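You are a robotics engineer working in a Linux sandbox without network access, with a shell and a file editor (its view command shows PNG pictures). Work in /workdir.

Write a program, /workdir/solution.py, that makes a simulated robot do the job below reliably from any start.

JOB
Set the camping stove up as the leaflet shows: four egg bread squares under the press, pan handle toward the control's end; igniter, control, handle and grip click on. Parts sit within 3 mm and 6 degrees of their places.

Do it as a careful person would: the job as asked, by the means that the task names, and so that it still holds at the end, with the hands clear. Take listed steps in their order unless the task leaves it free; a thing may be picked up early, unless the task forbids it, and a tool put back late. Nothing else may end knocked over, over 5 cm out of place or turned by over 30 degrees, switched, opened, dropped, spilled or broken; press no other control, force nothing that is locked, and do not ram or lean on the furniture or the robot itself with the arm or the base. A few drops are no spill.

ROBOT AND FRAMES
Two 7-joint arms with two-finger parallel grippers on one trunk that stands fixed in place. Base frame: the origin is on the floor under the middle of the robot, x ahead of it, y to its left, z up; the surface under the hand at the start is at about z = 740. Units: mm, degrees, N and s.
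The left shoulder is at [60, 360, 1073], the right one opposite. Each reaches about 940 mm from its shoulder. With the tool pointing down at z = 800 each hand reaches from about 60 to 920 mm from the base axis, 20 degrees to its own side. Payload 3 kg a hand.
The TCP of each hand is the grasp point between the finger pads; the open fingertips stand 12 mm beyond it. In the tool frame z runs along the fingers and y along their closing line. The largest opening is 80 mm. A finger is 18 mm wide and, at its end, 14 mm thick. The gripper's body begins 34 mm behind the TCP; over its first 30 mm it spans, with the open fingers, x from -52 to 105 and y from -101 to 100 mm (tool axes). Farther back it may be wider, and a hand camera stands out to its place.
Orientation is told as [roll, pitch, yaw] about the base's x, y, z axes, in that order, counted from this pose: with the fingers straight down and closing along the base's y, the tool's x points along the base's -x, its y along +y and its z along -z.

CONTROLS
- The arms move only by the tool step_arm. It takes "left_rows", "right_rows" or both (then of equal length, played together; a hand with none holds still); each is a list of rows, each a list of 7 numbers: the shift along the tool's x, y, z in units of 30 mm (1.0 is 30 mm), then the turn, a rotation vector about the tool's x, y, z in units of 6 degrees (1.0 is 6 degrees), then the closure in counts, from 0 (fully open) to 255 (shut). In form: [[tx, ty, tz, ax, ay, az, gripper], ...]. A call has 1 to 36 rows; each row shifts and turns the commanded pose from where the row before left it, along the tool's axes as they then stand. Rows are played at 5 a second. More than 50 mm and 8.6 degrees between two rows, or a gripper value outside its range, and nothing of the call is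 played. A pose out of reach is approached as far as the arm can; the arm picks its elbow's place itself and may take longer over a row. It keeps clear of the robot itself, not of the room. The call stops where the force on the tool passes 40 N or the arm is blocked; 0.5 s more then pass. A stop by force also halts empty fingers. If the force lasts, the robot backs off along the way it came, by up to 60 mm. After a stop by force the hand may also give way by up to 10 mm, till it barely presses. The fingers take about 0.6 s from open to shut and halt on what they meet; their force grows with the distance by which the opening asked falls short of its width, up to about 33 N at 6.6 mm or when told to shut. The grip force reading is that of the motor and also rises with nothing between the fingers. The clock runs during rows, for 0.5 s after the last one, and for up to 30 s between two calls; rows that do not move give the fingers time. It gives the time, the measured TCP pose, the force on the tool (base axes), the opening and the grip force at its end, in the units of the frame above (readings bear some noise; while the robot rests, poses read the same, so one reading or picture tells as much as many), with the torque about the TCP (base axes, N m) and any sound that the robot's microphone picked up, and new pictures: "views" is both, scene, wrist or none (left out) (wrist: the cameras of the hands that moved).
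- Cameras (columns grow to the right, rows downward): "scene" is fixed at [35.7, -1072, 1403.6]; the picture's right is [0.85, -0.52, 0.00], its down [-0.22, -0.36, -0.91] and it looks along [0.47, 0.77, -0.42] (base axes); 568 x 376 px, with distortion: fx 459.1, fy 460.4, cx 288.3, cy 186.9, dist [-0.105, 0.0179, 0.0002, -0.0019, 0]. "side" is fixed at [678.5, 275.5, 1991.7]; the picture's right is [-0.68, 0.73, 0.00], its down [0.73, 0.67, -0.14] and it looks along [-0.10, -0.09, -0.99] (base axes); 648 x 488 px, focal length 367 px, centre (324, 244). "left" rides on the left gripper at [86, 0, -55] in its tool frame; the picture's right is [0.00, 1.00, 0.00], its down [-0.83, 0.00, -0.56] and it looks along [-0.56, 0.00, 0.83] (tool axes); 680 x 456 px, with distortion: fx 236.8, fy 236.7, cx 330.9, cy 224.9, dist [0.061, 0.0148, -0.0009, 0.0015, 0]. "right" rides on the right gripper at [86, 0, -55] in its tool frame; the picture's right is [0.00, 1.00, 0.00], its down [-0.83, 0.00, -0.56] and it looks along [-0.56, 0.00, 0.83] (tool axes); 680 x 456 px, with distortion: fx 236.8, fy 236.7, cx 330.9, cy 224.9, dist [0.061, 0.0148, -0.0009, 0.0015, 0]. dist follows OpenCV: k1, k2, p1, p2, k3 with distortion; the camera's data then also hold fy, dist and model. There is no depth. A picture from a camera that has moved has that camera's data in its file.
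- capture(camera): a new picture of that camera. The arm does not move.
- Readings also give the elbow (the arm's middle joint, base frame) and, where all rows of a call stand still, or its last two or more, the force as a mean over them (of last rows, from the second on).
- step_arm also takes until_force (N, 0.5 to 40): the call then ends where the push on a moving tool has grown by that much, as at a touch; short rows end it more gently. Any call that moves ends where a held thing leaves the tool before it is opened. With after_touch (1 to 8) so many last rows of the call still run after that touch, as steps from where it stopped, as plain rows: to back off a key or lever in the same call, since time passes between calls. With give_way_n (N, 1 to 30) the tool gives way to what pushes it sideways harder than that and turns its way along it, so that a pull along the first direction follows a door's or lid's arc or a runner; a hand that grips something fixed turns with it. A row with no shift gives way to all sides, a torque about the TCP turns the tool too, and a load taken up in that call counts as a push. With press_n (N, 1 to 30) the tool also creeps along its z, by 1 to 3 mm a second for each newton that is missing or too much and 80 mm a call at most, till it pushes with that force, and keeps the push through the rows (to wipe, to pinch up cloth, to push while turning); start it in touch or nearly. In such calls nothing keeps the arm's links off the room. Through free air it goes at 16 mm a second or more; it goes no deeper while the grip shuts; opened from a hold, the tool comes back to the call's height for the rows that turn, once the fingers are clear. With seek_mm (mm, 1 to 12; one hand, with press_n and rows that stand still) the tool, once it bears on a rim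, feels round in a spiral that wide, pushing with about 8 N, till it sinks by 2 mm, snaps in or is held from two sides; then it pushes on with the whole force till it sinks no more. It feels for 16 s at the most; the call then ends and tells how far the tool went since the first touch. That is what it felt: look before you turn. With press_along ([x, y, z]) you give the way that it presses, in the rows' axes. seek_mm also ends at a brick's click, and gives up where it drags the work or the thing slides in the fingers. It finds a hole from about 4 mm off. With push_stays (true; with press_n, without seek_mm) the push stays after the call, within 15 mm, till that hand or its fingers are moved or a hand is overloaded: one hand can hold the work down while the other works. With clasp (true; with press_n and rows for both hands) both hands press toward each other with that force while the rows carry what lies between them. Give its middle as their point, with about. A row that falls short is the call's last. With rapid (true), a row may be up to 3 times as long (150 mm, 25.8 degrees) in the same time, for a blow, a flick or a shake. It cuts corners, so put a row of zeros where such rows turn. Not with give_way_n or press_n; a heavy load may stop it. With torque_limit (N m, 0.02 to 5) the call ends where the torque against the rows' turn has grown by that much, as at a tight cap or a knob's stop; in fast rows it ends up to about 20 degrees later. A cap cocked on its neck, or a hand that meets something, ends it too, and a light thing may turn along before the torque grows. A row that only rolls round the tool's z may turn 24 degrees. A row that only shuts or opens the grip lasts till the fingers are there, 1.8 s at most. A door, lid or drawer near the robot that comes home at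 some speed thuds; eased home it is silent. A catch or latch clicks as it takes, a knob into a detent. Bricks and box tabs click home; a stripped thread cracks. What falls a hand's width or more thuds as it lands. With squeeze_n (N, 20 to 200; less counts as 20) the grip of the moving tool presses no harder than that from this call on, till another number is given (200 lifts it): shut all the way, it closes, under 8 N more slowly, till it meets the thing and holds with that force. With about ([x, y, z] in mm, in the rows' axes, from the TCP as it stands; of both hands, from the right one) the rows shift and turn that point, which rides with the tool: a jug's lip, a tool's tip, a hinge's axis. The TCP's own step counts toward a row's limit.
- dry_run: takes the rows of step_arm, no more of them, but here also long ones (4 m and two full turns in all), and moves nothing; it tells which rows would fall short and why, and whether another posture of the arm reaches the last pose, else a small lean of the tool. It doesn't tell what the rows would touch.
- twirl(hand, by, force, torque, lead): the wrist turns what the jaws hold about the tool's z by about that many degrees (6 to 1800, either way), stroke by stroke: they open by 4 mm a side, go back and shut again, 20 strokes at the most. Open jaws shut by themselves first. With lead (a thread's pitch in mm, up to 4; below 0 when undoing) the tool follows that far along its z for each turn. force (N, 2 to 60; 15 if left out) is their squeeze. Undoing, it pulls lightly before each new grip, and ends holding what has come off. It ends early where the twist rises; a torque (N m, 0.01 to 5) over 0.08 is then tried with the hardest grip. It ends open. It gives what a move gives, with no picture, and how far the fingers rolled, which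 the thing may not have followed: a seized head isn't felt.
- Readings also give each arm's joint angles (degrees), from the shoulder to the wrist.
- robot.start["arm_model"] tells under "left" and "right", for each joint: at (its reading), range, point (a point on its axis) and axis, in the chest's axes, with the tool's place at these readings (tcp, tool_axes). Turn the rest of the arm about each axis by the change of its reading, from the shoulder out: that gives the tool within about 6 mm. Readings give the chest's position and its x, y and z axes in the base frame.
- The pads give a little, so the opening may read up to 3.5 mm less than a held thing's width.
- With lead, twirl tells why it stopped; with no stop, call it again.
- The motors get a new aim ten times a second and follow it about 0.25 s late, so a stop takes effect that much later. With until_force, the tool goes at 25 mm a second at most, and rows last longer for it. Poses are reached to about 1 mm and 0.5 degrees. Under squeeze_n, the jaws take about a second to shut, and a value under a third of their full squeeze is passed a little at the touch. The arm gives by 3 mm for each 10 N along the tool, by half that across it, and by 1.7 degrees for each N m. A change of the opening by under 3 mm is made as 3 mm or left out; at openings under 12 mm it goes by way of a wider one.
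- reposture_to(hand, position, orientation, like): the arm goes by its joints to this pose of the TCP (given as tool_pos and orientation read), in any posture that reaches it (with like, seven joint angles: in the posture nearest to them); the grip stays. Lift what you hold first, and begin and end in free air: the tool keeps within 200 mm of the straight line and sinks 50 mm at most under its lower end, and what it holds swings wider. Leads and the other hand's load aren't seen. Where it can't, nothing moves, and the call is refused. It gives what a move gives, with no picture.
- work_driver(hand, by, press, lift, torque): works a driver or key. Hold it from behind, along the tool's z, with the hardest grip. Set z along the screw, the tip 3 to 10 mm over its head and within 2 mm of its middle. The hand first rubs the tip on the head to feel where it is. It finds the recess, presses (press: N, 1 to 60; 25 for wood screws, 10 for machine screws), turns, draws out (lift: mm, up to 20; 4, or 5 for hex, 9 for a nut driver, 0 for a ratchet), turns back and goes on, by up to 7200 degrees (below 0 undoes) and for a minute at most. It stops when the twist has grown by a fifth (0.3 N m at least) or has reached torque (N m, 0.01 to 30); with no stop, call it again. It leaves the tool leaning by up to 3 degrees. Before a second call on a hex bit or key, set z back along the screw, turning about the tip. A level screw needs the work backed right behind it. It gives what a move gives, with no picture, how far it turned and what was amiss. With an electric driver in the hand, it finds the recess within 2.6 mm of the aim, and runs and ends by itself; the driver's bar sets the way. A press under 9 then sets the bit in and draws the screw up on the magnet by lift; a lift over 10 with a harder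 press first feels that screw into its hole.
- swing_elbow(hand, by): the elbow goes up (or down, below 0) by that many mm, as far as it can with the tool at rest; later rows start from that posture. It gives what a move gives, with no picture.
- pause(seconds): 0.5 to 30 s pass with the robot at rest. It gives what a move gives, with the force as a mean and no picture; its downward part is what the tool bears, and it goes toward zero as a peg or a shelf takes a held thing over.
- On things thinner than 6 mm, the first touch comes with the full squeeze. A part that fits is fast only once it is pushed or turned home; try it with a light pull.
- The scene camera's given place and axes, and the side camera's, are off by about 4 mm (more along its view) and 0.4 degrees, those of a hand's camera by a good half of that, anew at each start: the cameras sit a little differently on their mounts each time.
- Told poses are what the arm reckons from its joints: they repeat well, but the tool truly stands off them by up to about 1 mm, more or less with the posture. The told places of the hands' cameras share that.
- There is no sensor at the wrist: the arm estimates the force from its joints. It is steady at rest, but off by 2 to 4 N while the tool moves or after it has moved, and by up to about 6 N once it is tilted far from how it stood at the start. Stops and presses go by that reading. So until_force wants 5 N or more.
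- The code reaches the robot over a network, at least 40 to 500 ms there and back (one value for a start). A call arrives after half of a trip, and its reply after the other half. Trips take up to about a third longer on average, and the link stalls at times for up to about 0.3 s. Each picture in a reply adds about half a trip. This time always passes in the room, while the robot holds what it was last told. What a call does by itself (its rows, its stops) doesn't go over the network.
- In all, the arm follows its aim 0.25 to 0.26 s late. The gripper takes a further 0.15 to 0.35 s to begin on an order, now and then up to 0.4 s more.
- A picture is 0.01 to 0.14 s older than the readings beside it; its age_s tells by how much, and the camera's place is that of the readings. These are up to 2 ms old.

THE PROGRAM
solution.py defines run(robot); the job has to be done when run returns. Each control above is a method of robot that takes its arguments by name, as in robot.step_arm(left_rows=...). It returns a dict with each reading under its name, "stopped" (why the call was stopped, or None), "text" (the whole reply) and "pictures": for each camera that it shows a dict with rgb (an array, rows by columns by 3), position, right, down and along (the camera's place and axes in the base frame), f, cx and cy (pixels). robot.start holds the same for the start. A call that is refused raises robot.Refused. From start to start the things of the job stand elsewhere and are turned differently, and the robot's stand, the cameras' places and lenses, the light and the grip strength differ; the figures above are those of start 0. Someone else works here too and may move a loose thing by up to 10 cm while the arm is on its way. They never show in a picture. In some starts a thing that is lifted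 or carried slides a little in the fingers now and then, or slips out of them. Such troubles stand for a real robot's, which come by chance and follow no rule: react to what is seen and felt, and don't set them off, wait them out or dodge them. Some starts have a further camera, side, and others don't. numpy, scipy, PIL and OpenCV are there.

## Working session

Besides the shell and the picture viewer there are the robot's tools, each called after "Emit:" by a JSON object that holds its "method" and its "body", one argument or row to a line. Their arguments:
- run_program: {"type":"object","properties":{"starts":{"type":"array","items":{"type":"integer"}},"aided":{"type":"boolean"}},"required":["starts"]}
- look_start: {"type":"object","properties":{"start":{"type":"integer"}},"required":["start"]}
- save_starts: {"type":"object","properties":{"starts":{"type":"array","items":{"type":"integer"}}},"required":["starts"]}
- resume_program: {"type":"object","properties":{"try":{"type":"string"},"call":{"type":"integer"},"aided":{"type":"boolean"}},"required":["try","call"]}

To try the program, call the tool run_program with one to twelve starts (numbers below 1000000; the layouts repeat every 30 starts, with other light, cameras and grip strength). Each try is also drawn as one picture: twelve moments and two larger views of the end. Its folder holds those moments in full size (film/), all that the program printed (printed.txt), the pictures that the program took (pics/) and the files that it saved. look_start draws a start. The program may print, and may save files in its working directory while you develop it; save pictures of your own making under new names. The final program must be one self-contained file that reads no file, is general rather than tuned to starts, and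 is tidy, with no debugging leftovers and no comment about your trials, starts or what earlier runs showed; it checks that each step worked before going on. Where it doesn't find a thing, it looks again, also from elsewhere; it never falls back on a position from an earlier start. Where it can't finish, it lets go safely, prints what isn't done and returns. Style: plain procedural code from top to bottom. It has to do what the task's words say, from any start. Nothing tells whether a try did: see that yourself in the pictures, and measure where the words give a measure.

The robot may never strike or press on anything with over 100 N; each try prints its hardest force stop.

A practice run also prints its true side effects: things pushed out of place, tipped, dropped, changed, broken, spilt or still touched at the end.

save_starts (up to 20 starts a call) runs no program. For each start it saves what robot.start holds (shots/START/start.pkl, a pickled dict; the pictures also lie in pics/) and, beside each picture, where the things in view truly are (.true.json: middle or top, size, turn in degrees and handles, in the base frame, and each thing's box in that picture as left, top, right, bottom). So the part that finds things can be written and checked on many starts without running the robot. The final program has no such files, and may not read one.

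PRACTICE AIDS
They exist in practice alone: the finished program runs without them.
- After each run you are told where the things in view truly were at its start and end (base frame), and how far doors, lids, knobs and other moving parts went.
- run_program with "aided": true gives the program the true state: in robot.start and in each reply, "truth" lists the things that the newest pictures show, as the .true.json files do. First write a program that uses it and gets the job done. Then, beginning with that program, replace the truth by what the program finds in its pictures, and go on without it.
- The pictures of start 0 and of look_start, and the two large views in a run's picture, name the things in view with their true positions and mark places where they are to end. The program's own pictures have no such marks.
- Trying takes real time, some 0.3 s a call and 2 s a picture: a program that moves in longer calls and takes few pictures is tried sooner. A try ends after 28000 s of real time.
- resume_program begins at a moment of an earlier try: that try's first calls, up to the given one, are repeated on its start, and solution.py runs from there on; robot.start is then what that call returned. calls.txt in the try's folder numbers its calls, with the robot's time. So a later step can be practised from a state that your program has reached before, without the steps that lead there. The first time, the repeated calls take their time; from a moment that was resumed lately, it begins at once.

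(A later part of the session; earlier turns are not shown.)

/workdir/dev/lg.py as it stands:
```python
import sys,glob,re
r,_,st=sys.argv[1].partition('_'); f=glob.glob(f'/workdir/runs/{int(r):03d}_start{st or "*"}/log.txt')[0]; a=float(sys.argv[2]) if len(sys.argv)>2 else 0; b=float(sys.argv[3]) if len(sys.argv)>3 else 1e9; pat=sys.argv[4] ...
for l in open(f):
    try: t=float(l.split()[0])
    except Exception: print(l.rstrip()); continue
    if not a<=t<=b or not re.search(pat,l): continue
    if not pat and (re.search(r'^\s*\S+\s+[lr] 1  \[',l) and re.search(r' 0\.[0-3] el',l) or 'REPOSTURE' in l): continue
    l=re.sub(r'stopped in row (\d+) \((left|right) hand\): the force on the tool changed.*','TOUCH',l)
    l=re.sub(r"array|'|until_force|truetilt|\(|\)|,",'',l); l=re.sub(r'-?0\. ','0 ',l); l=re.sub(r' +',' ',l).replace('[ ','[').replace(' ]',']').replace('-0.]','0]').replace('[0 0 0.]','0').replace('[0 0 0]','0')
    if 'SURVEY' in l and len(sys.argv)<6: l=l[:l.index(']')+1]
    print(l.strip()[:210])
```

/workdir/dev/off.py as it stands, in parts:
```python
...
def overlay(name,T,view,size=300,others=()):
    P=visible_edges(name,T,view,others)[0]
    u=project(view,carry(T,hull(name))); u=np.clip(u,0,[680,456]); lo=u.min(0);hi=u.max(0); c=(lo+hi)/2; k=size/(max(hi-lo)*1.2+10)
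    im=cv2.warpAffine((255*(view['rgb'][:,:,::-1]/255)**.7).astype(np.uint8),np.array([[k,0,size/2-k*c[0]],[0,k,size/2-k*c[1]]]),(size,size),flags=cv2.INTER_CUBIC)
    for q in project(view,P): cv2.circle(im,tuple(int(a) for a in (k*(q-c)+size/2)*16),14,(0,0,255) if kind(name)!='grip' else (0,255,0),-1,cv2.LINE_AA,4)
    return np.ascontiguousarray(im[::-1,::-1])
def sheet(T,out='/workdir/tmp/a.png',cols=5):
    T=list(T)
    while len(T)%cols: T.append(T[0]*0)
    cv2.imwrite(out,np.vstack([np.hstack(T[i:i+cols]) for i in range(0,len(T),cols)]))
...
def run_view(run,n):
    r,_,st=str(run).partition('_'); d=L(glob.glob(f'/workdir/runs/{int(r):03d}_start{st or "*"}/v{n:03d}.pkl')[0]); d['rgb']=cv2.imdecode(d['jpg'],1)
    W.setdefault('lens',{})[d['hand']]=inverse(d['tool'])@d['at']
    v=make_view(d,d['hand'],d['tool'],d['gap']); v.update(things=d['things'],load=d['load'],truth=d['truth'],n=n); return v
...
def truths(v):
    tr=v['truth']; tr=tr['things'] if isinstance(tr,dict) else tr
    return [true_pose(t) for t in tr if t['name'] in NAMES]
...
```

```bash
cd /workdir && cp -r src keep/src030 && python3 dev/lg.py 30_0 0 2000 'PRINT|PLAN|DRAG|SURVEY|MISFIT|END' | cut -c1-170
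```

```text
30.1 SURVEY missing []
30.1 PLAN igniter right layover c37.4 take [393.2 -198. 756.2 1.7 30 -3.2] put [406.2 -375.4 756.2 -15. 26. 30]
64.3 PLAN igniter right layover c20.2 take [408.1 -376.1 756.2 -21.1 36.3 30.1] put [695.4 0 814.6 46.6 11.6 103.9]
88.2 PLAN igniter right final c3.0 take [693.6 8. 812.8 0 0 103.9] put [633.1 110.1 817. 0 0 178.9]
111.5 PLAN control right final c2.0 take [772. -60.3 755. -0.7 -5. 172.4] put [517.6 128.3 814. -4.3 2.6 58.6]
143.6 PLAN bread 4 left layover c28.8 take [773.7 119.7 758.5 -0.6 5. 7.1] put [480.2 -270.2 758.5 3.5 3.5 -45.]
192.6 PRINT making way: it is no longer in the hand
229.0 SURVEY missing []
229.0 PLAN grip None
229.0 DRAG grip right [921.1 -280.6 772.3 2.5 -23.9 -72.] [-78.9 13.1 0]
265.9 PRINT making way: it did not follow the fingers
355.4 SURVEY missing [grip]
355.4 PLAN bowl left final c0.6 take [650.8 516.4 757.7 2.3 8.7 75.] put [651.4 -6.4 815.7 8.7 2.2 13.9]
394.8 MISFIT bowl -3.0 -0.2 0.0
394.8 PLAN bowl left final c0.1 take [711.1 48.6 815.7 2.5 8.6 -106.3] put [651.1 -6.1 815.7 8.7 2.1 -166.3]
414.9 MISFIT bowl -0.7 1.3 0.0
414.9 PLAN base right final c1.3 take [626.3 -207.6 755. -2.5 4.3 30] put [633.9 69.5 817. 3.6 3.5 -46.2]
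448.7 MISFIT base 1.1 -0.9 0.0
448.7 PLAN ring left final c1.6 take [590.7 -107.1 755.4 8.7 5. -60] put [634.7 68.7 835.4 7.2 6.9 -46.3]
488.9 MISFIT ring 0.4 0.3 0.0
488.9 PLAN cover right final c0.4 take [769.3 -266. 755. 0 0 -45.] put [634.5 69.6 841. 0 0 -31.2]
525.5 MISFIT cover -0.4 0.0 0.0
525.5 PLAN stand left final c0.3 take [831.6 470 785. 4.5 -2.1 -115.1] put [670.2 30.1 846. 3.6 3.4 -46.8]
568.4 MISFIT stand 0.7 -0.2 0.8
568.4 PLAN pan left final c1.8 take [479.6 390.1 759.9 -10.5 8.4 9.2] put [631. -8.7 867.9 8.7 -10.2 -181.6]
602.9 MISFIT pan -0.1 -0.2 -0.0
602.9 PLAN handle left final c13.6 take [441.8 -177.8 756.1 -17. -0.3 -88.8] put [533.9 72.3 887.4 -0.4 -17. -1.4]
665.2 MISFIT pan 0.4 0.4 -0.2
665.2 PLAN bread 1 left final c0.4 take [706.1 319. 758.5 -0.2 5. 2.2] put [673. 105.7 870.1 0.1 5. -1.4]
665.2 PLAN bread 2 right final c0.3 take [751.2 -155.2 758.5 0.1 5. -1.1] put [672.5 105.7 870.1 -0.1 -5. 178.6]
665.2 PLAN bread 3 right final c2.0 take [482.6 -270.5 758.5 1.1 9.9 -6.5] put [672.3 105.7 870.1 -0.2 -10 178.6]
665.2 PLAN bread 4 left final c6.7 take [788.9 25.4 758.5 0.7 -4.9 -171.7] put [662. 105.9 870.1 0.1 5. -1.4]
665.2 PLAN bread 1 right final c0.3 take [751.2 -155.2 758.5 0.1 5. -1.1] put [672.5 105.7 870.1 -0.1 -5. 178.6]
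711.5 MISFIT bread 1 -1.0 4.8 0.1
721.7 MISFIT bread 1 0.4 -0.6 -0.9
721.7 PLAN bread 3 right final c1.8 take [482.9 -270.5 758.4 1.7 14.9 -6.5] put [673.2 31.2 870 -15. 0.4 88.3]
721.7 PLAN bread 4 left final c6.7 take [788.9 25.4 758.5 0.7 -4.9 -171.7] put [662.4 30.7 870.1 0.1 5. -1.7]
721.7 PLAN bread 2 left final c0.4 take [706.1 319. 758.5 -0.2 5. 2.2] put [673.2 30.1 870.1 5. -0.1 -91.7]
721.7 PLAN bread 2 left final c0.4 take [706.1 319. 758.5 -0.2 5. 2.2] put [673.2 30.1 870.1 5. -0.1 -91.7]
763.4 MISFIT bread 2 4.0 0.9 -0.8
774.5 MISFIT bread 2 -0.6 1.3 -1.2
774.5 PLAN bread 3 right final c2.0 take [482.9 -270.5 758.4 1.7 14.9 -6.5] put [599.1 108.4 870 0.4 15. -1.7]
774.5 PLAN bread 4 left final c6.8 take [788.9 25.4 758.5 0.7 -4.9 -171.7] put [587.6 108.7 870.1 0.1 5. -1.7]
774.5 PLAN bread 3 right final c2.0 take [482.9 -270.5 758.4 1.7 14.9 -6.5] put [599.1 108.4 870 0.4 15. -1.7]
817.8 MISFIT bread 3 1.4 4.5 0.5
828.8 MISFIT bread 3 2.9 -0.2 0.1
828.8 PLAN bread 4 None
828.8 PLAN bread 3 None
828.8 PLAN bread 3 None
828.8 PRINT bread 3: no hand can get at it
910.7 SURVEY missing [grip]
910.7 PLAN bread 3 right final c8.7 take [788.8 25.1 758.5 1.3 -9.9 187.4] put [660.8 -680.6 870.1 9.6 2.9 -73.1]
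910.7 PLAN bread 4 None
910.7 PLAN bread 3 right final c8.7 take [788.8 25.1 758.5 1.3 -9.9 187.4] put [660.8 -680.6 870.1 9.6 2.9 -73.1]
943.5 PRINT bread 3: the pan is no longer where it was
964.3 PRINT gave up dev limit
964.3 END real 1266 cpu 70
```

View /workdir/runs/030_start0/film.png

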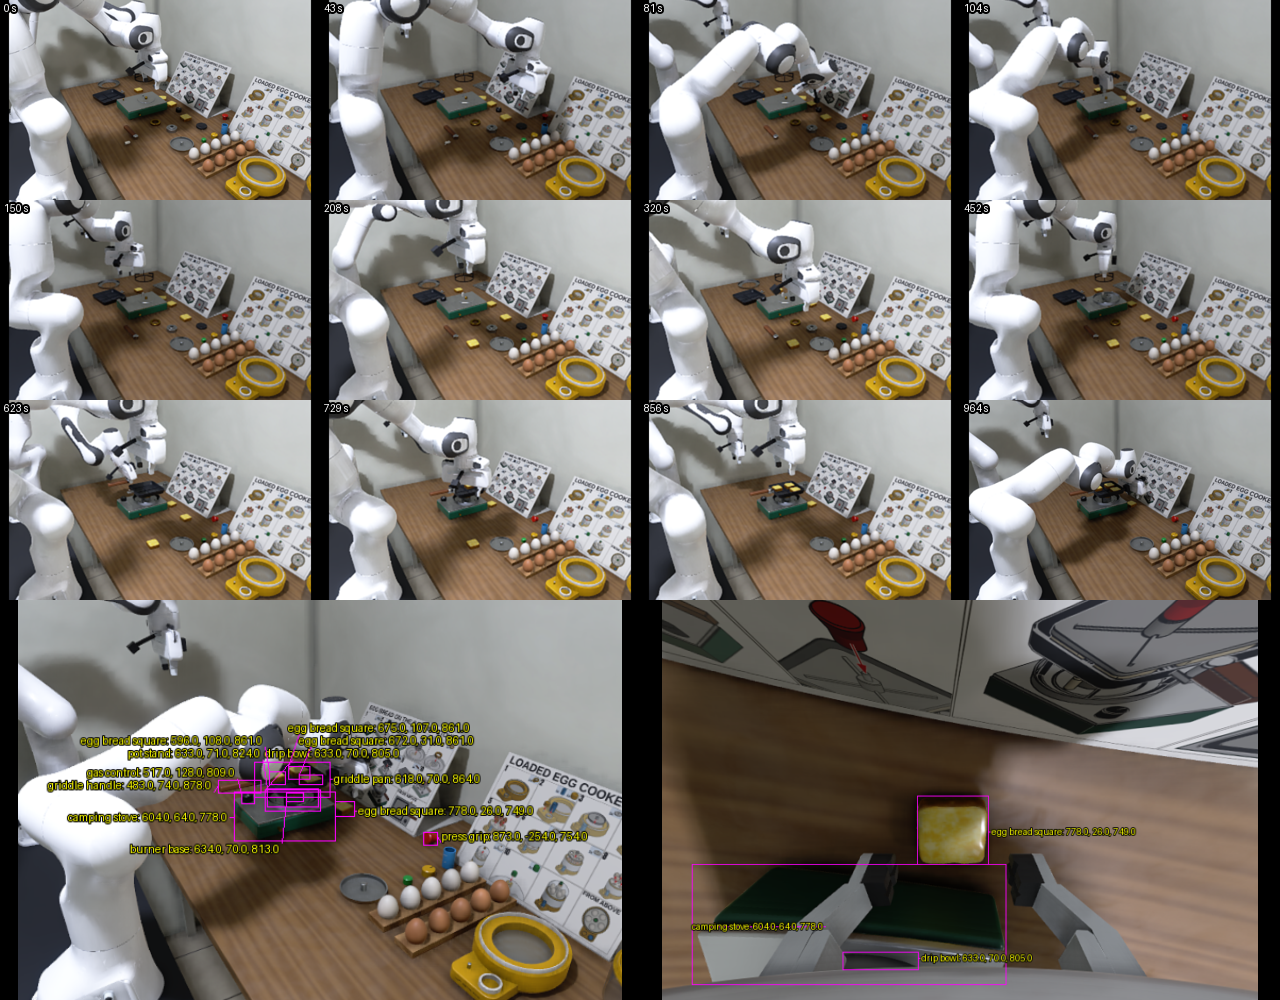

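```bash
cd /workdir && python3 dev/lg.py 30_0 143 200 | cut -c1-170; echo ...; python3 dev/lg.py 30_0 229 270 | cut -c1-170;  echo ...; python3 dev/lg.py 30_0 800 830 | cut -c1-170; cat dev/off.py tmp/v1.py
```

```text
143.6 PLAN bread 4 left layover c28.8 take [773.7 119.7 758.5 -0.6 5. 7.1] put [480.2 -270.2 758.5 3.5 3.5 -45.]
167.2 fit bread 4 v [18] s=0.70 d [0.1 0.9 0] [0 0 0.9] | err [0.6 -0.4] z 0.0 yaw -0.1 0
171.2 l 9 {: 7} [773.8 120.3 758.3] F [-0.8 0.4 3.7] gap 79.9 0.1 el6
173.8 l 1 [773.9 120.2 758.5] F [-0.5 0.5 3.9] gap 62.3 0.7 el6 stopped in row 1 left hand: the held thing left the tool; the commanded pose is now the measured one
177.3 l 1 [774.0 120.2 758.8] F [-0.4 0.4 4.2] gap 61.4 0.5 el6 stopped in row 1 left hand: the held thing left the tool; the commanded pose is now the measured one
180.8 l 1 [774.2 120.3 759.4] F [-0.6 0.4 4.3] gap 58.5 2.3 el6 stopped in row 1 left hand: the held thing left the tool; the commanded pose is now the measured one
182.1 l 1 [774.1 120.4 759.7] F [-0.8 0.2 4.0] gap 51.5 10.1 el6 stopped in row 1 left hand: the held thing left the tool; the commanded pose is now the measured one
192.6 load bread 4 prior | err [-0.3 -0.4] z 0.7 yaw 0.0 0 gap 58.3
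192.6 fit bread 4 v [19] s=0.30 d [0.3 -0.4 -0.1] 0 | err [0 -0.8] z 0.6 yaw 0.0 0
192.6 fit bread 4 v [19] s=0.48 d [4. -3.9 -3.5] [-1.6 -1.6 0] | err [3.6 -4.2] z -2.8 yaw 0.0 0
192.6 PRINT making way: it is no longer in the hand
...
229.0 SURVEY missing []
229.0 PLAN grip None
229.0 DRAG grip right [921.1 -280.6 772.3 2.5 -23.9 -72.] [-78.9 13.1 0]
249.8 fit grip v [27] s=0.39 d [0.2 1.5 0] 0 | err [-1.4 0.1] z 0.0 yaw 0.0 0
253.9 r 9 {: 7} [913.2 -280.9 792.7] F [0.3 0.8 0.3] gap 26.8 0.1 el21
256.5 r 10 {: 6} [922.9 -278.8 771.0] F [-1.7 -0.2 4.3] gap 27.2 0.5 el9
263.5 r 32 {press_n: 7} [842.7 -265.5 773.1] F [-1.5 -0.6 6.1] gap 27.2 0.2 el36
265.9 fit grip v [28] s=0.20 d [-1.7 2.3 0] 0 | err [-21.1 3.5] z 12.0 yaw 0.0 77
265.9 PRINT making way: it did not follow the fingers
...
801.7 r 1 [482.6 -269.7 757.9] F [1.6 -0.7 1.0] gap 45.9 2.2 el9
803.0 r 1 [482.6 -269.7 757.8] F [1.4 -0.8 0.7] gap 46.4 2.4 el9
811.4 load bread 3 prior | err [-0.9 -0.3] z 1.0 yaw -0.5 0 gap 46.4
811.4 fit bread 3 v [74] s=0.27 d [-0.8 0.2 -0.1] 0 | err [-1.7 -0.2] z 0.9 yaw -0.5 0
811.4 fit bread 3 v [74] s=0.52 d [2.1 0 -4.] [0 -1. 0] | err [1.2 -0.4] z -3.0 yaw -0.5 0
811.4 fit pan v [74] s=0.66 d [-0.9 -0.5 0] [0 0 0.2] | err [-0.7 -0.2] z -0.0 yaw 0.5 0
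815.2 r 8 {: 5} [596.8 103.3 874.2] F [0.5 -0.5 3.0] gap 46.1 0.9 el11
817.8 fit pan v [75] s=0.66 d [0.2 -0.3 0] [0 0 -0.2] | err [-0.5 -0.4] z -0.0 yaw 0.4 0
817.8 fit bread 3 v [75] s=0.78 d [-1.1 -0.1 0] [0 0 0.3] | err [0.1 -0.8] z -0.4 yaw -0.1 0
817.8 MISFIT bread 3 1.4 4.5 0.5
824.8 r 9 {: 5} [598.2 116.0 870.5] F [0.7 1.2 0.3] gap 79.9 0.0 el4
828.8 fit pan v [76] s=0.55 d [0.7 -0.6 0] [0 0 -0.1] | err [0.2 -1.] z -0.0 yaw 0.2 0
828.8 fit bread 3 v [76] s=0.75 d [-0.8 -0.3 0] [0 0 -0.6] | err [-0.6 -0.6] z -0.4 yaw -0.7 0
828.8 MISFIT bread 3 2.9 -0.2 0.1
828.8 PLAN bread 4 None
828.8 PLAN bread 3 None
828.8 PLAN bread 3 None
828.8 PRINT bread 3: no hand can get at it
# offline helpers: exec the src modules, load survey data
import glob,pickle,sys,time,json,warnings
warnings.simplefilter('ignore')
for f in sorted(glob.glob('/workdir/src/[a-z]_*.py')): exec(compile(open(f).read(),f,'exec'))
np.set_printoptions(suppress=True,precision=2,linewidth=170)
L=lambda f:pickle.load(open(f,'rb'))
NAMES={'camping stove':'stove','drip bowl':'bowl','burner base':'base','flame ring':'ring','flame cover':'cover','pot stand':'stand','griddle pan':'pan','egg bread square':'bread','bread press':'press','igniter':'igniter','gas control':'control','griddle handle':'handle','press grip':'grip'}
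def true_pose(t):
    n=NAMES[t['name']]; off={'stove':(0,7,0),'pan':(16.5,0,0),'handle':(51.5,0,0)}.get(n,(0,0,0)); p=np.array(t['centre'],float)-spin(t['yaw'])@off; p[2]=t['foot_top_z'][0]
    return n,flat(*p,t['yaw'])
def truth_of(s):
    things={}
    for f in glob.glob(f'/workdir/shots/{s}/pics/*.true.json'):
        for t in json.load(open(f))['things']: things[(t['name'],tuple(t['centre']))]=t
    return [true_pose(t) for t in things.values() if t['name'] in NAMES]
def tool_of(r,h): return pose(r[h+'_tool_pos'],Rotation.from_euler('xyz',r[h+'_orientation'],degrees=True).as_matrix()@DOWN)
def cal_start(s):
    d=L(f'/workdir/shots/{s}/start.pkl'); W['lens']={}
    for h in SIDE: calibrate(h,d['pictures'][h],tool_of(d,h),d[h+'_finger_gap'])
    return d
def old_view(f,h=None):
    p=L(f); h=p.get('hand',h); at=pose(p['position'],np.c_[p['right'],p['down'],p['along']])
    if 'tool' in p: T=pose(*p['tool'])
    else: T=at@inverse(pose(LENS,np.c_[[0,1,0],[-.82646,0,-.563],[-.563,0,.82646]]))
    v=make_view(p,h,T,p.get('gap',80)); v['name']=f.split('/')[-1][:-4]; return v
def overlay(name,T,view,size=300,others=()):
    P=visible_edges(name,T,view,others)[0]
    u=project(view,carry(T,hull(name))); u=np.clip(u,0,[680,456]); lo=u.min(0);hi=u.max(0); c=(lo+hi)/2; k=size/(max(hi-lo)*1.2+10)
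    im=cv2.warpAffine((255*(view['rgb'][:,:,::-1]/255)**.7).astype(np.uint8),np.array([[k,0,size/2-k*c[0]],[0,k,size/2-k*c[1]]]),(size,size),flags=cv2.INTER_CUBIC)
    for q in project(view,P): cv2.circle(im,tuple(int(a) for a in (k*(q-c)+size/2)*16),14,(0,0,255) if kind(name)!='grip' else (0,255,0),-1,cv2.LINE_AA,4)
    return np.ascontiguousarray(im[::-1,::-1])
def sheet(T,out='/workdir/tmp/a.png',cols=5):
    T=list(T)
    while len(T)%cols: T.append(T[0]*0)
    cv2.imwrite(out,np.vstack([np.hstack(T[i:i+cols]) for i in range(0,len(T),cols)]))
def loopfit(name,groups):
    """groups: [(T,views,span)], prints corrected (half size, z) of each edge loop"""
    keys=[(k,e) for k,s in enumerate(SHAPES[name]) for e in s['edges'] if e!='s']; nk=len(keys); x=np.zeros(2*nk+6*len(groups))
    def geo(k,e):
        s=SHAPES[name][k]; return {'t':(s['z1'],0),'b':(s['z0'],s['flare']),'i':(s['z1'],s['wall']),'u':(s['z0'],s['wall'])}[e]
    for reach in (3,2,1.5,1.5,1.5):
        pri=np.r_[np.full(2*nk,1/2**2),np.concatenate([1/np.maximum(np.array(g[2],float),1e-3)**2 for g in groups])]; H=np.diag(pri); b=-pri*x; cnt=np.zeros(nk)
        for gi,(T,views,span) in enumerate(groups):
            o=2*nk+6*gi
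            for v in views:
                for n,(k,e) in enumerate(keys):
                    P,Tn=loop(SHAPES[name][k],*geo(k,e),1.5); N=np.cross(Tn,UP); eye=v['at'][:3,3]
                    ok=in_sight(v,carry(T,P))&~hidden(carry(T,P),eye,[(name,T)])
                    if ok.sum()<3: continue
                    P,Tn,N=P[ok],Tn[ok],N[ok]
                    def f(x): 
                        D=nudges(x[None,o:o+6],pose(T[:3,3])); u,nn=trace(v,(carry(T,P+x[2*n]*N+x[2*n+1]*UP),Tn@T[:3,:3].T),D); return u[0],nn[0]
                    u,nn=f(x); m,fo=nearest_edges(v,u,nn,reach); J=np.zeros((len(x),len(u)))
                    for j in [2*n,2*n+1,*range(o,o+6)]: J[j]=((f(x+1e-3*np.eye(len(x))[j])[0]-u)*nn).sum(1)/1e-3
                    w=fo/(1+(m/(.4*reach))**2); H+=(J*w)@J.T; b+=(J*w)@m; cnt[n]+=w.sum()/len(groups)
        x+=np.linalg.solve(H,b)
    for n,(k,e) in enumerate(keys[:8]):
        z,ins=geo(k,e); print(f'   {name} solid {k} {e}: b={SHAPES[name][k]["b"]-ins+x[2*n]:.2f} z={z+x[2*n+1]:.2f} (d {x[2*n]:+.2f} {x[2*n+1]:+.2f}) n={cnt[n]:.0f}')
def run_view(run,n):
    r,_,st=str(run).partition('_'); d=L(glob.glob(f'/workdir/runs/{int(r):03d}_start{st or "*"}/v{n:03d}.pkl')[0]); d['rgb']=cv2.imdecode(d['jpg'],1)
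    W.setdefault('lens',{})[d['hand']]=inverse(d['tool'])@d['at']
    v=make_view(d,d['hand'],d['tool'],d['gap']); v.update(things=d['things'],load=d['load'],truth=d['truth'],n=n); return v
def crop(view,p,half=25,size=300,gamma=.7):
    c=project(view,np.array(p,float)); k=size/(2*half*view['f']/((np.array(p)-view['at'][:3,3])@view['at'][:3,2]))
    im=cv2.warpAffine((255*(view['rgb'][:,:,::-1]/255)**gamma).astype(np.uint8),np.array([[k,0,size/2-k*c[0]],[0,k,size/2-k*c[1]]]),(size,size),flags=cv2.INTER_CUBIC)
    return np.ascontiguousarray(im[::-1,::-1])
def whole(view,things,scale=.62):
    im=(255*(view['rgb'][:,:,::-1]/255)**.7).astype(np.uint8)
    for n,T in things:
        for q in project(view,visible_edges(n,T,view,[o for o in things if o[0]!=n])[0]): cv2.circle(im,tuple(int(a) for a in q*16),16,(0,0,255),-1,cv2.LINE_AA,4)
    return cv2.resize(np.ascontiguousarray(im[::-1,::-1]),None,fx=scale,fy=scale,interpolation=cv2.INTER_AREA)
def truths(v):
    tr=v['truth']; tr=tr['things'] if isinstance(tr,dict) else tr
    return [true_pose(t) for t in tr if t['name'] in NAMES]
def shapefit(name,make,x0,groups,prior=1.5):
    """groups: [(T,views,span,others)]; make(x)->shape list"""
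    nk=len(x0); x=np.r_[x0,np.zeros(6*len(groups))].astype(float); xin=x.copy()
    for reach in (3,2,1.5,1.5,1.5,1.5):
        pri=np.r_[np.full(nk,1/prior**2),np.concatenate([1/np.maximum(np.array(g[2],float),1e-3)**2 for g in groups])]; H=np.diag(pri); b=-pri*(x-xin); res=[]
        for gi,(T,views,span,others) in enumerate(groups):
            o=nk+6*gi
            for v in views:
                eye=v['at'][:3,3]
                def f(x,ok=None):
                    SHAPES[name]=make(x[:nk]); P,Tn=outline(name,carry(inverse(T),eye)); P=carry(T,P); Tn=Tn@T[:3,:3].T
                    if ok is None: return in_sight(v,P)&~hidden(P,eye,[(name,T),*others])
                    u,nn=trace(v,(P[ok],Tn[ok]),nudges(x[None,o:o+6],pose(T[:3,3]))); return u[0],nn[0]
                ok=f(x)
                if ok.sum()<5: continue
                u,nn=f(x,ok); m,fo=nearest_edges(v,u,nn,reach); J=np.zeros((len(x),len(u)))
                for j in [*range(nk),*range(o,o+6)]: J[j]=((f(x+1e-5*np.eye(len(x))[j],ok)[0]-u)*nn).sum(1)/1e-5
                w=fo/(1+(m/(.4*reach))**2); H+=(J*w)@J.T; b+=(J*w)@m; res.append(np.mean(w))
        x+=np.linalg.solve(H,b)
    SHAPES[name]=make(x[:nk]); print(name,x[:nk],'+-',np.sqrt(np.diag(np.linalg.inv(H)))[:nk],'inl',round(np.mean(res),2)); return x[:nk],x[nk:].reshape(-1,6)
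exec(open('/workdir/dev/off.py').read())
run=sys.argv[1]; S=[]
for a in sys.argv[2:]:
    n,*names=a.split(','); v=run_view(run,int(n)); th=dict(v['things'])
    if v['load']: th[v['load']['name']]=v['tool']@v['load']['held']
    S.append(whole(v,[(k,T) for k,T in th.items() if kind(k) in names]))
sheet(S,cols=3)
```

```bash
cd /workdir && awk '$1>=171 && $1<=184' runs/030_start0/log.txt | cut -c1-130; echo; python3 dev/lg.py 30_1 0 2000 'PRINT|MISFIT|END|DRAG|SURVEY' | cut -c1-100 | tr '\n' ';'; echo; python3 dev/lg.py 30_1 0 2000 'load ' | cut -c1-100;  python3 dev/lg.py 30_0 0 2000 'load ' | cut -c1-100
```

```text
 171.2     l 9 {'until_force': 7} [773.8, 120.3, 758.3] F [-0.8, 0.4, 3.7] gap 79.9 0.1 el6  
 172.4     l 1  [773.8, 120.2, 758.3] F [-0.7, 0.4, 3.6] gap 66.1 0.1 el6  
 173.8     l 1  [773.9, 120.2, 758.5] F [-0.5, 0.5, 3.9] gap 62.3 0.7 el6  stopped in row 1 (left hand): the held thing left the t
 176.1     l 1  [773.9, 120.2, 758.5] F [-0.6, 0.5, 3.3] gap 66.2 0.0 el6  
 177.3     l 1  [774.0, 120.2, 758.8] F [-0.4, 0.4, 4.2] gap 61.4 0.5 el6  stopped in row 1 (left hand): the held thing left the t
 179.4     l 1  [773.9, 120.3, 758.7] F [-0.8, 0.4, 3.6] gap 66.2 0.1 el6  
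 180.8     l 1  [774.2, 120.3, 759.4] F [-0.6, 0.4, 4.3] gap 58.5 2.3 el6  stopped in row 1 (left hand): the held thing left the t
 182.1     l 1  [774.1, 120.4, 759.7] F [-0.8, 0.2, 4.0] gap 51.5 10.1 el6  stopped in row 1 (left hand): the held thing left the 

35.7 SURVEY missing [];186.5 DRAG handle right [707.5 -195. 765.8 0 0 88.] [-88.8 -14.8 0];372.4 MISFIT bowl -0.5 0.4 0.0;412.4 MISFIT base -0.2 -0.4 0.0;439.9 MISFIT ring 0.3 0.7 0.0;468.8 MISFIT cover -0.1 0.5 0.0;513.9 MISFIT stand 0.0 0.7 -0.8;550.2 MISFIT pan 0.2 2.1 0.1;593.5 MISFIT pan -0.0 0.8 -0.0;661.2 MISFIT pan 0.1 0.3 0.3;702.3 MISFIT bread 1 5.0 1.4 -0.2;713.7 MISFIT bread 1 0.1 1.2 -0.9;763.4 MISFIT bread 2 3.8 0.1 -0.7;775.1 MISFIT bread 2 -1.3 0.2 -0.2;819.8 MISFIT bread 3 -0.1 5.2 1.1;831.6 MISFIT bread 3 0.2 -0.7 1.8;877.9 MISFIT bread 4 1.7 -4.9 -0.4;889.8 MISFIT bread 4 1.8 1.6 -0.2;923.8 MISFIT press 0.2 0.0 0.2;983.0 MISFIT press 0.5 0.2 0.1;995.5 PRINT The stove is set up.;995.5 END real 1339 cpu 39;
79.6 load igniter prior | err [-0.5 -1.1] z -0.4 yaw 0.0 1 gap 12.9
118.4 load igniter prior | err [0.6 -0.1] z -0.1 yaw 0.0 0 gap 14.1
168.2 load control prior | err [0 -0.5] z -0.7 yaw 0.4 1 gap 32.7
265.4 load handle prior | err [1.6 -0.5] z 1.5 yaw 0.1 0 gap 22.5
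322.5 load bread 4 prior | err [0.9 1.2] z -0.1 yaw 0.1 0 gap 60.3
365.0 load bowl prior | err [-3.8 0.8] z 3.4 yaw 0.0 2 gap 2.4
404.3 load base prior | err [0.3 0.4] z -0.5 yaw 0.0 0 gap 52.2
432.5 load ring prior | err [-0.3 -0.2] z 0.8 yaw 0.0 0 gap 55.5
461.5 load cover prior | err [0 0.5] z 0.2 yaw 0.0 0 gap 54.9
506.0 load stand prior | err [-0.4 -0.8] z 0.5 yaw 0.3 0 gap 4.8
537.5 load pan prior | err [-1.8 -0.1] z 1.1 yaw -0.4 1 gap 3.0
619.5 load handle prior | err [-0.2 0.7] z -0.4 yaw -1.2 0 gap 22.8
634.5 load handle prior | err [-0.8 -0.3] z 0.1 yaw -1.2 0 gap 22.8
694.6 load bread 1 prior | err [-0.2 -0.1] z 2.0 yaw 0.4 0 gap 48.6
755.8 load bread 2 prior | err [-1.1 0.3] z 0.6 yaw 0.1 0 gap 46.8
810.9 load bread 3 prior | err [-0.4 0.5] z -0.1 yaw -0.1 0 gap 46.8
815.1 load bread 3 prior | err [0.3 0.3] z -0.4 yaw -0.4 0 gap 47.1
870.7 load bread 4 prior | err [-0.1 0.4] z 0.7 yaw -0.0 0 gap 48.6
911.0 load press prior | err [-0.1 -0.4] z 0.8 yaw 0.0 0 gap 23.7
959.2 load grip prior | err [0.1 -0.4] z 0.1 yaw 0.0 0 gap 31.8
57.8 load igniter prior | err [-0.4 -0.3] z 7.3 yaw 0.0 90 gap 12.8
81.6 load igniter prior | err [0.1 -0.6] z -0.4 yaw 0.0 0 gap 13.1
102.2 load igniter prior | err [0.2 -1.] z -0.4 yaw 0.0 0 gap 13.9
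128.8 load control prior | err [-0.5 -0.4] z 0.3 yaw 0.5 0 gap 32.9
192.6 load bread 4 prior | err [-0.3 -0.4] z 0.7 yaw 0.0 0 gap 58.3
388.1 load bowl prior | err [-2. 0.3] z 1.8 yaw 0.0 1 gap 2.9
442.2 load base prior | err [-0.4 0.3] z -0.4 yaw 0.0 1 gap 53.5
482.5 load ring prior | err [-0.5 -1.2] z 0.1 yaw 0.0 0 gap 55.3
518.6 load cover prior | err [-0.6 -0.3] z 0.7 yaw 0.0 0 gap 55.1
561.4 load stand prior | err [-0.3 -0.7] z 0.3 yaw 0.3 0 gap 4.9
591.3 load pan prior | err [0.4 0.8] z 0.9 yaw -0.8 0 gap 3.1
623.2 load handle prior | err [3.9 -0.5] z 0.8 yaw 0.7 1 gap 22.7
638.9 load handle prior | err [4.5 -1.5] z 1.0 yaw 0.6 1 gap 22.7
704.7 load bread 1 prior | err [0.5 -0.6] z 0.1 yaw -0.4 0 gap 49.0
756.8 load bread 2 prior | err [0.5 -1.] z 0.7 yaw 0.3 1 gap 49.1
811.4 load bread 3 prior | err [-0.9 -0.3] z 1.0 yaw -0.5 0 gap 46.4
943.5 load bread 3 prior | err [-0.5 0.7] z 1.1 yaw 0.1 1 gap 46.4
```

```bash
cd /workdir && cat tmp/c2.py; python3 dev/lg.py 30_0 0 2000 'fit bread' | cut -c1-120 | head -40; cat > tmp/b1.py <<'E'
exec(open('/workdir/dev/off.py').read())
S=[]
for run,n in [('30_0',18),('30_0',19),('30_0',74),('30_0',75),('30_0',76),('30_0',73),('30_0',66),('30_0',65)]:
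    v=run_view(run,n)
    c=[T for k,T in truths(v) if k=='bread']; T=min(c,key=lambda T:np.linalg.norm(T[:3,3]-v['tool'][:3,3]))
    S.append(overlay('bread',T,v,300))
sheet(S,cols=4)
E
python3 tmp/b1.py
```

```text
exec(open('/workdir/dev/off.py').read())
import os
# nearest views of a part over all logged runs
def near_views(name,maxd=200,runs=None):
    out=[]
    for d in sorted(glob.glob('/workdir/runs/0*_start*')):
        r=os.path.basename(d); rid=int(r[:3]); st=r.split('start')[1]
        if rid<17 or (runs and rid not in runs): continue
        for f in sorted(glob.glob(d+'/v*.pkl')):
            p=L(f)
            if not p.get('truth'): continue
            tr=p['truth']; tr=tr['things'] if isinstance(tr,dict) else tr
            for t in tr:
                if NAMES.get(t['name'])==name:
                    T=true_pose(t)[1]; dist=np.linalg.norm(T[:3,3]-p['at'][:3,3]); ang=unit(T[:3,3]-p['at'][:3,3])@p['at'][:3,2]
                    if dist<maxd and ang>0.6: out.append((f'{rid}_{st}',int(f[-7:-4]),T,dist,t['tilt']))
    return out
if __name__=='__main__':
    S=[]
    for name in sys.argv[1:]:
        nv=near_views(name,230); print(name,[(a,b,round(d),T[2,3]) for a,b,T,d,_ in nv])
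        nv=sorted(nv,key=lambda x:x[3]); 
        for a,b,T,d,_ in [nv[int(k)] for k in np.linspace(0,len(nv)-1,4)]:
            S.append(crop(run_view(a,b),T[:3,3]+height(name)/2*UP,radius(name)*1.4,260,.6))
    sheet(S,cols=4)
167.2 fit bread 4 v [18] s=0.70 d [0.1 0.9 0] [0 0 0.9] | err [0.6 -0.4] z 0.0 yaw -0.1 0
192.6 fit bread 4 v [19] s=0.30 d [0.3 -0.4 -0.1] 0 | err [0 -0.8] z 0.6 yaw 0.0 0
192.6 fit bread 4 v [19] s=0.48 d [4. -3.9 -3.5] [-1.6 -1.6 0] | err [3.6 -4.2] z -2.8 yaw 0.0 0
684.6 fit bread 1 v [65] s=0.70 d [0.1 1. 0] [0 0 -0.9] | err [-1. -1.2] z 0.0 yaw -1.1 0
704.7 fit bread 1 v [66] s=0.54 d [-0.1 0.1 -0.2] 0 | err [0.3 -0.5] z -0.1 yaw -0.4 0
704.7 fit bread 1 v [66] s=0.54 d [-0.6 0 -0.7] [0 0.9 0] | err [-0.1 -0.6] z -0.6 yaw -0.4 0
711.5 fit bread 1 v [67] s=0.76 d [-0.1 -0.5 0] [0 0 0.2] | err [0.7 -0.1] z -0.4 yaw -0.5 0
721.7 fit bread 1 v [68] s=0.76 d [0.1 0.4 0] [0 0 -1.] | err [0 -1.] z -0.4 yaw -0.5 0
741.1 fit bread 2 v [69] s=0.69 d [0.4 0 0] [0 0 0.1] | err [0.2 -1.] z 0.0 yaw 0.2 0
756.8 fit bread 2 v [70] s=0.39 d [0 0.3 0.1] 0 | err [0.5 -0.7] z 0.8 yaw 0.3 1
756.8 fit bread 2 v [70] s=0.39 d [0.3 3.3 -10.5] [-1.9 0.1 0] | err [0.7 2.3] z -9.8 yaw 0.3 1
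763.4 fit bread 2 v [71] s=0.72 d [0.1 -0.6 0] [0 0 -0.8] | err [-0.2 -1.6] z -0.4 yaw -0.4 0
774.5 fit bread 2 v [72] s=0.70 d [0.9 -0.4 0] [0 0 -0.4] | err [-0.3 -1.1] z -0.4 yaw -0.8 0
788.9 fit bread 3 v [73] s=0.69 d [-0.5 1. 0] [0 0 -1.6] | err [-0.4 -0.5] z 0.0 yaw -1.1 0
811.4 fit bread 3 v [74] s=0.27 d [-0.8 0.2 -0.1] 0 | err [-1.7 -0.2] z 0.9 yaw -0.5 0
811.4 fit bread 3 v [74] s=0.52 d [2.1 0 -4.] [0 -1. 0] | err [1.2 -0.4] z -3.0 yaw -0.5 0
817.8 fit bread 3 v [75] s=0.78 d [-1.1 -0.1 0] [0 0 0.3] | err [0.1 -0.8] z -0.4 yaw -0.1 0
828.8 fit bread 3 v [76] s=0.75 d [-0.8 -0.3 0] [0 0 -0.6] | err [-0.6 -0.6] z -0.4 yaw -0.7 0
921.7 fit bread 3 v [90] s=0.71 d [0.2 1.7 0] [0 0 2.1] | err [0.6 0.4] z 0.0 yaw -0.5 0
943.5 fit bread 3 v [91] s=0.27 d [-0.2 0 -0.1] 0 | err [-0.6 0.7] z 1.0 yaw 0.1 1
943.5 fit bread 3 v [91] s=0.40 d [1.5 -5.4 -4.9] [-2.2 -0.7 0] | err [1.1 -4.7] z -3.8 yaw 0.1 1
```

View /workdir/tmp/a.png

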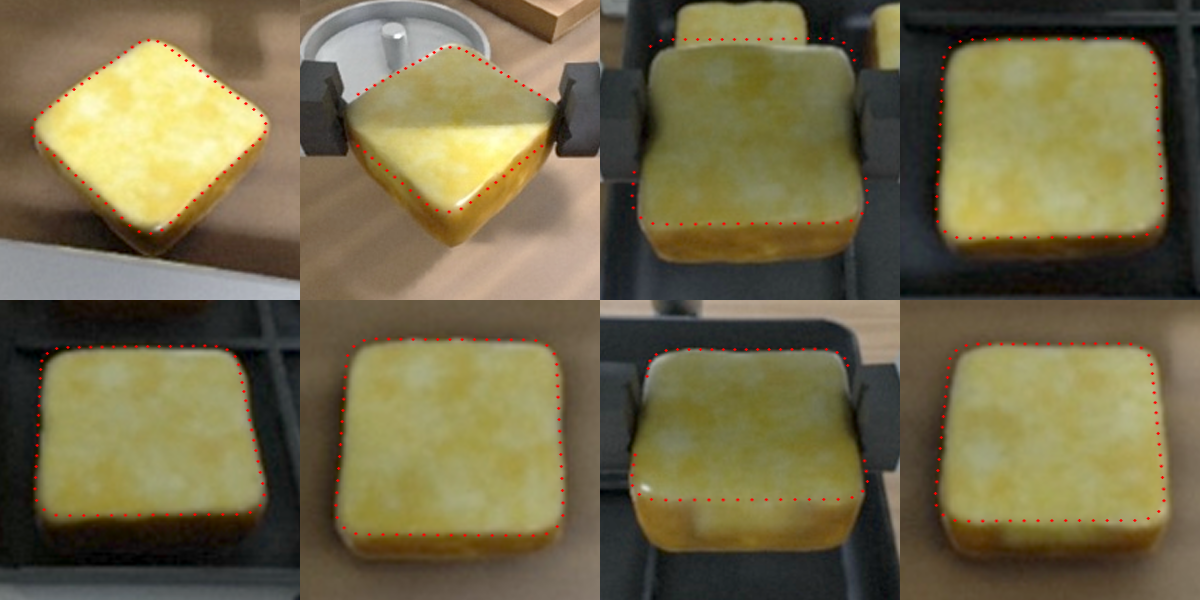

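```bash
cd /workdir && for r in 027_start6 030_start0 030_start1; do echo $r; grep -E '^ *[0-9.]+ +[lr] 1  ' runs/$r/log.txt | awk '{for(i=1;i<=NF;i++) if($i=="gap"){g=$(i+1);f=$(i+2)}; s=($0~/left the t/)?"*":""; if(g>40&&g<67&&(f>0.25||g<52.9&&g>52)) printf "%s:%s/%s%s ",$1,g,f,s} END{print ""}'; done; ls runs | tr '\n' ' '; cat tmp/res.py | head -40
```

```text
027_start6
273.4:52.8/35.2 307.1:54.9/34.9 338.3:54.9/34.9 374.3:52.8/0.0 375.4:49.0/0.7 377.7:52.8/0.1 378.9:48.3/0.9 572.5:52.8/0.1 577.1:52.8/0.1 581.4:52.5/0.1 582.6:47.9/1.7 595.6:52.8/0.1 619.4:52.8/0.1 620.4:49.0/1.5 632.2:52.8/0.0 658.0:52.8/0.0 661.9:48.3/0.8 706.8:52.8/0.0 708.0:49.0/1.6 710.4:52.8/0.1 711.6:48.3/1.9 
030_start0
173.8:62.3/0.7* 177.3:61.4/0.5* 180.8:58.5/2.3* 182.1:51.5/10.1* 436.2:53.5/33.0 477.9:55.3/33.2 511.9:55.1/33.1 690.1:52.6/0.1 691.4:49.0/1.0 709.9:52.7/0.0 746.4:52.7/0.0 794.0:52.7/0.1 797.3:52.7/0.2 800.6:52.7/0.1 801.7:45.9/2.2 803.0:46.4/2.4 927.8:46.6/1.1 928.6:47.0/2.5 
030_start1
303.3:60.3/1.1 304.2:60.3/0.8 308.1:61.5/0.8* 311.9:60.3/1.4* 312.8:60.3/1.6 397.1:52.2/38.5 425.6:55.5/38.8 453.8:54.9/39.3 679.1:52.8/0.1 683.4:52.5/0.1 685.5:48.0/0.6 700.4:52.8/0.0 740.9:52.2/0.1 742.3:48.6/1.1 744.8:52.5/0.2 746.3:46.8/2.2 747.3:46.8/2.5 761.7:52.8/0.0 799.7:52.8/0.0 801.3:46.8/2.9 802.2:46.8/2.5 818.0:52.8/0.0 857.6:52.8/0.1 858.8:48.9/1.1 862.5:48.6/1.5 
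002_start0 003_start0 004_start0 005_start0 006_start1 006_start10 006_start2 006_start3 006_start4 006_start5 006_start6 006_start7 006_start8 006_start9 007_start1 008_start1 009_start1 010_start1 011_start1 012_start1 013_start1 014_start31 015_start1 016_start0 016_start10 016_start3 016_start4 017_start6 018_start6 019_start6 020_start6 021_start6 022_start6 023_start6 023_start9 024_start6 024_start9 025_start6 025_start9 026_start3 026_start8 027_start1 027_start6 028_start1 029_start1 030_start0 030_start1 def run(robot):
    W.update(robot=robot,last=robot.start,closure=dict(left=182,right=0),clicked=False,load=None)
    W.update(pickle.load(open('/workdir/runs/027_start1/w007.pkl','rb')))
    W['things'].pop('igniter')
    log('wall',MAP_Y[W['walls'][100]<2000].max())
    def show(tag=''): r=W['last']; log(tag,state_of('left',tool('left')),r['left_joint angles'],r['left_elbow'],posture('left',tool('left')[None])[2][0,-1].round(),r['stopped'])
    def swing(by):
        try: command('swing_elbow',hand='left',by=by); show(f'swing{by}'); log(W['last']['text'][:150].replace('\n',' '))
        except RuntimeError as e: log(e)
    show(); rise('left',100*UP); show(); swing(30); swing(100); swing(10)
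    for S in ([642,114,1010,-34,20,-98],[560,200,1010,-20,10,-60],[500,267,1010,0,0,0],[600,380,1010,0,0,0],[600,380,1010,0,0,-45],[600,380,1010,0,0,-90]):
        follow('left',[vec(*S)]); show()
    swing(100)
    for S in ([600,380,1010,0,0,0],[600,380,1010,0,0,80]):
        follow('left',[vec(*S)]); show()
    swing(100)
```

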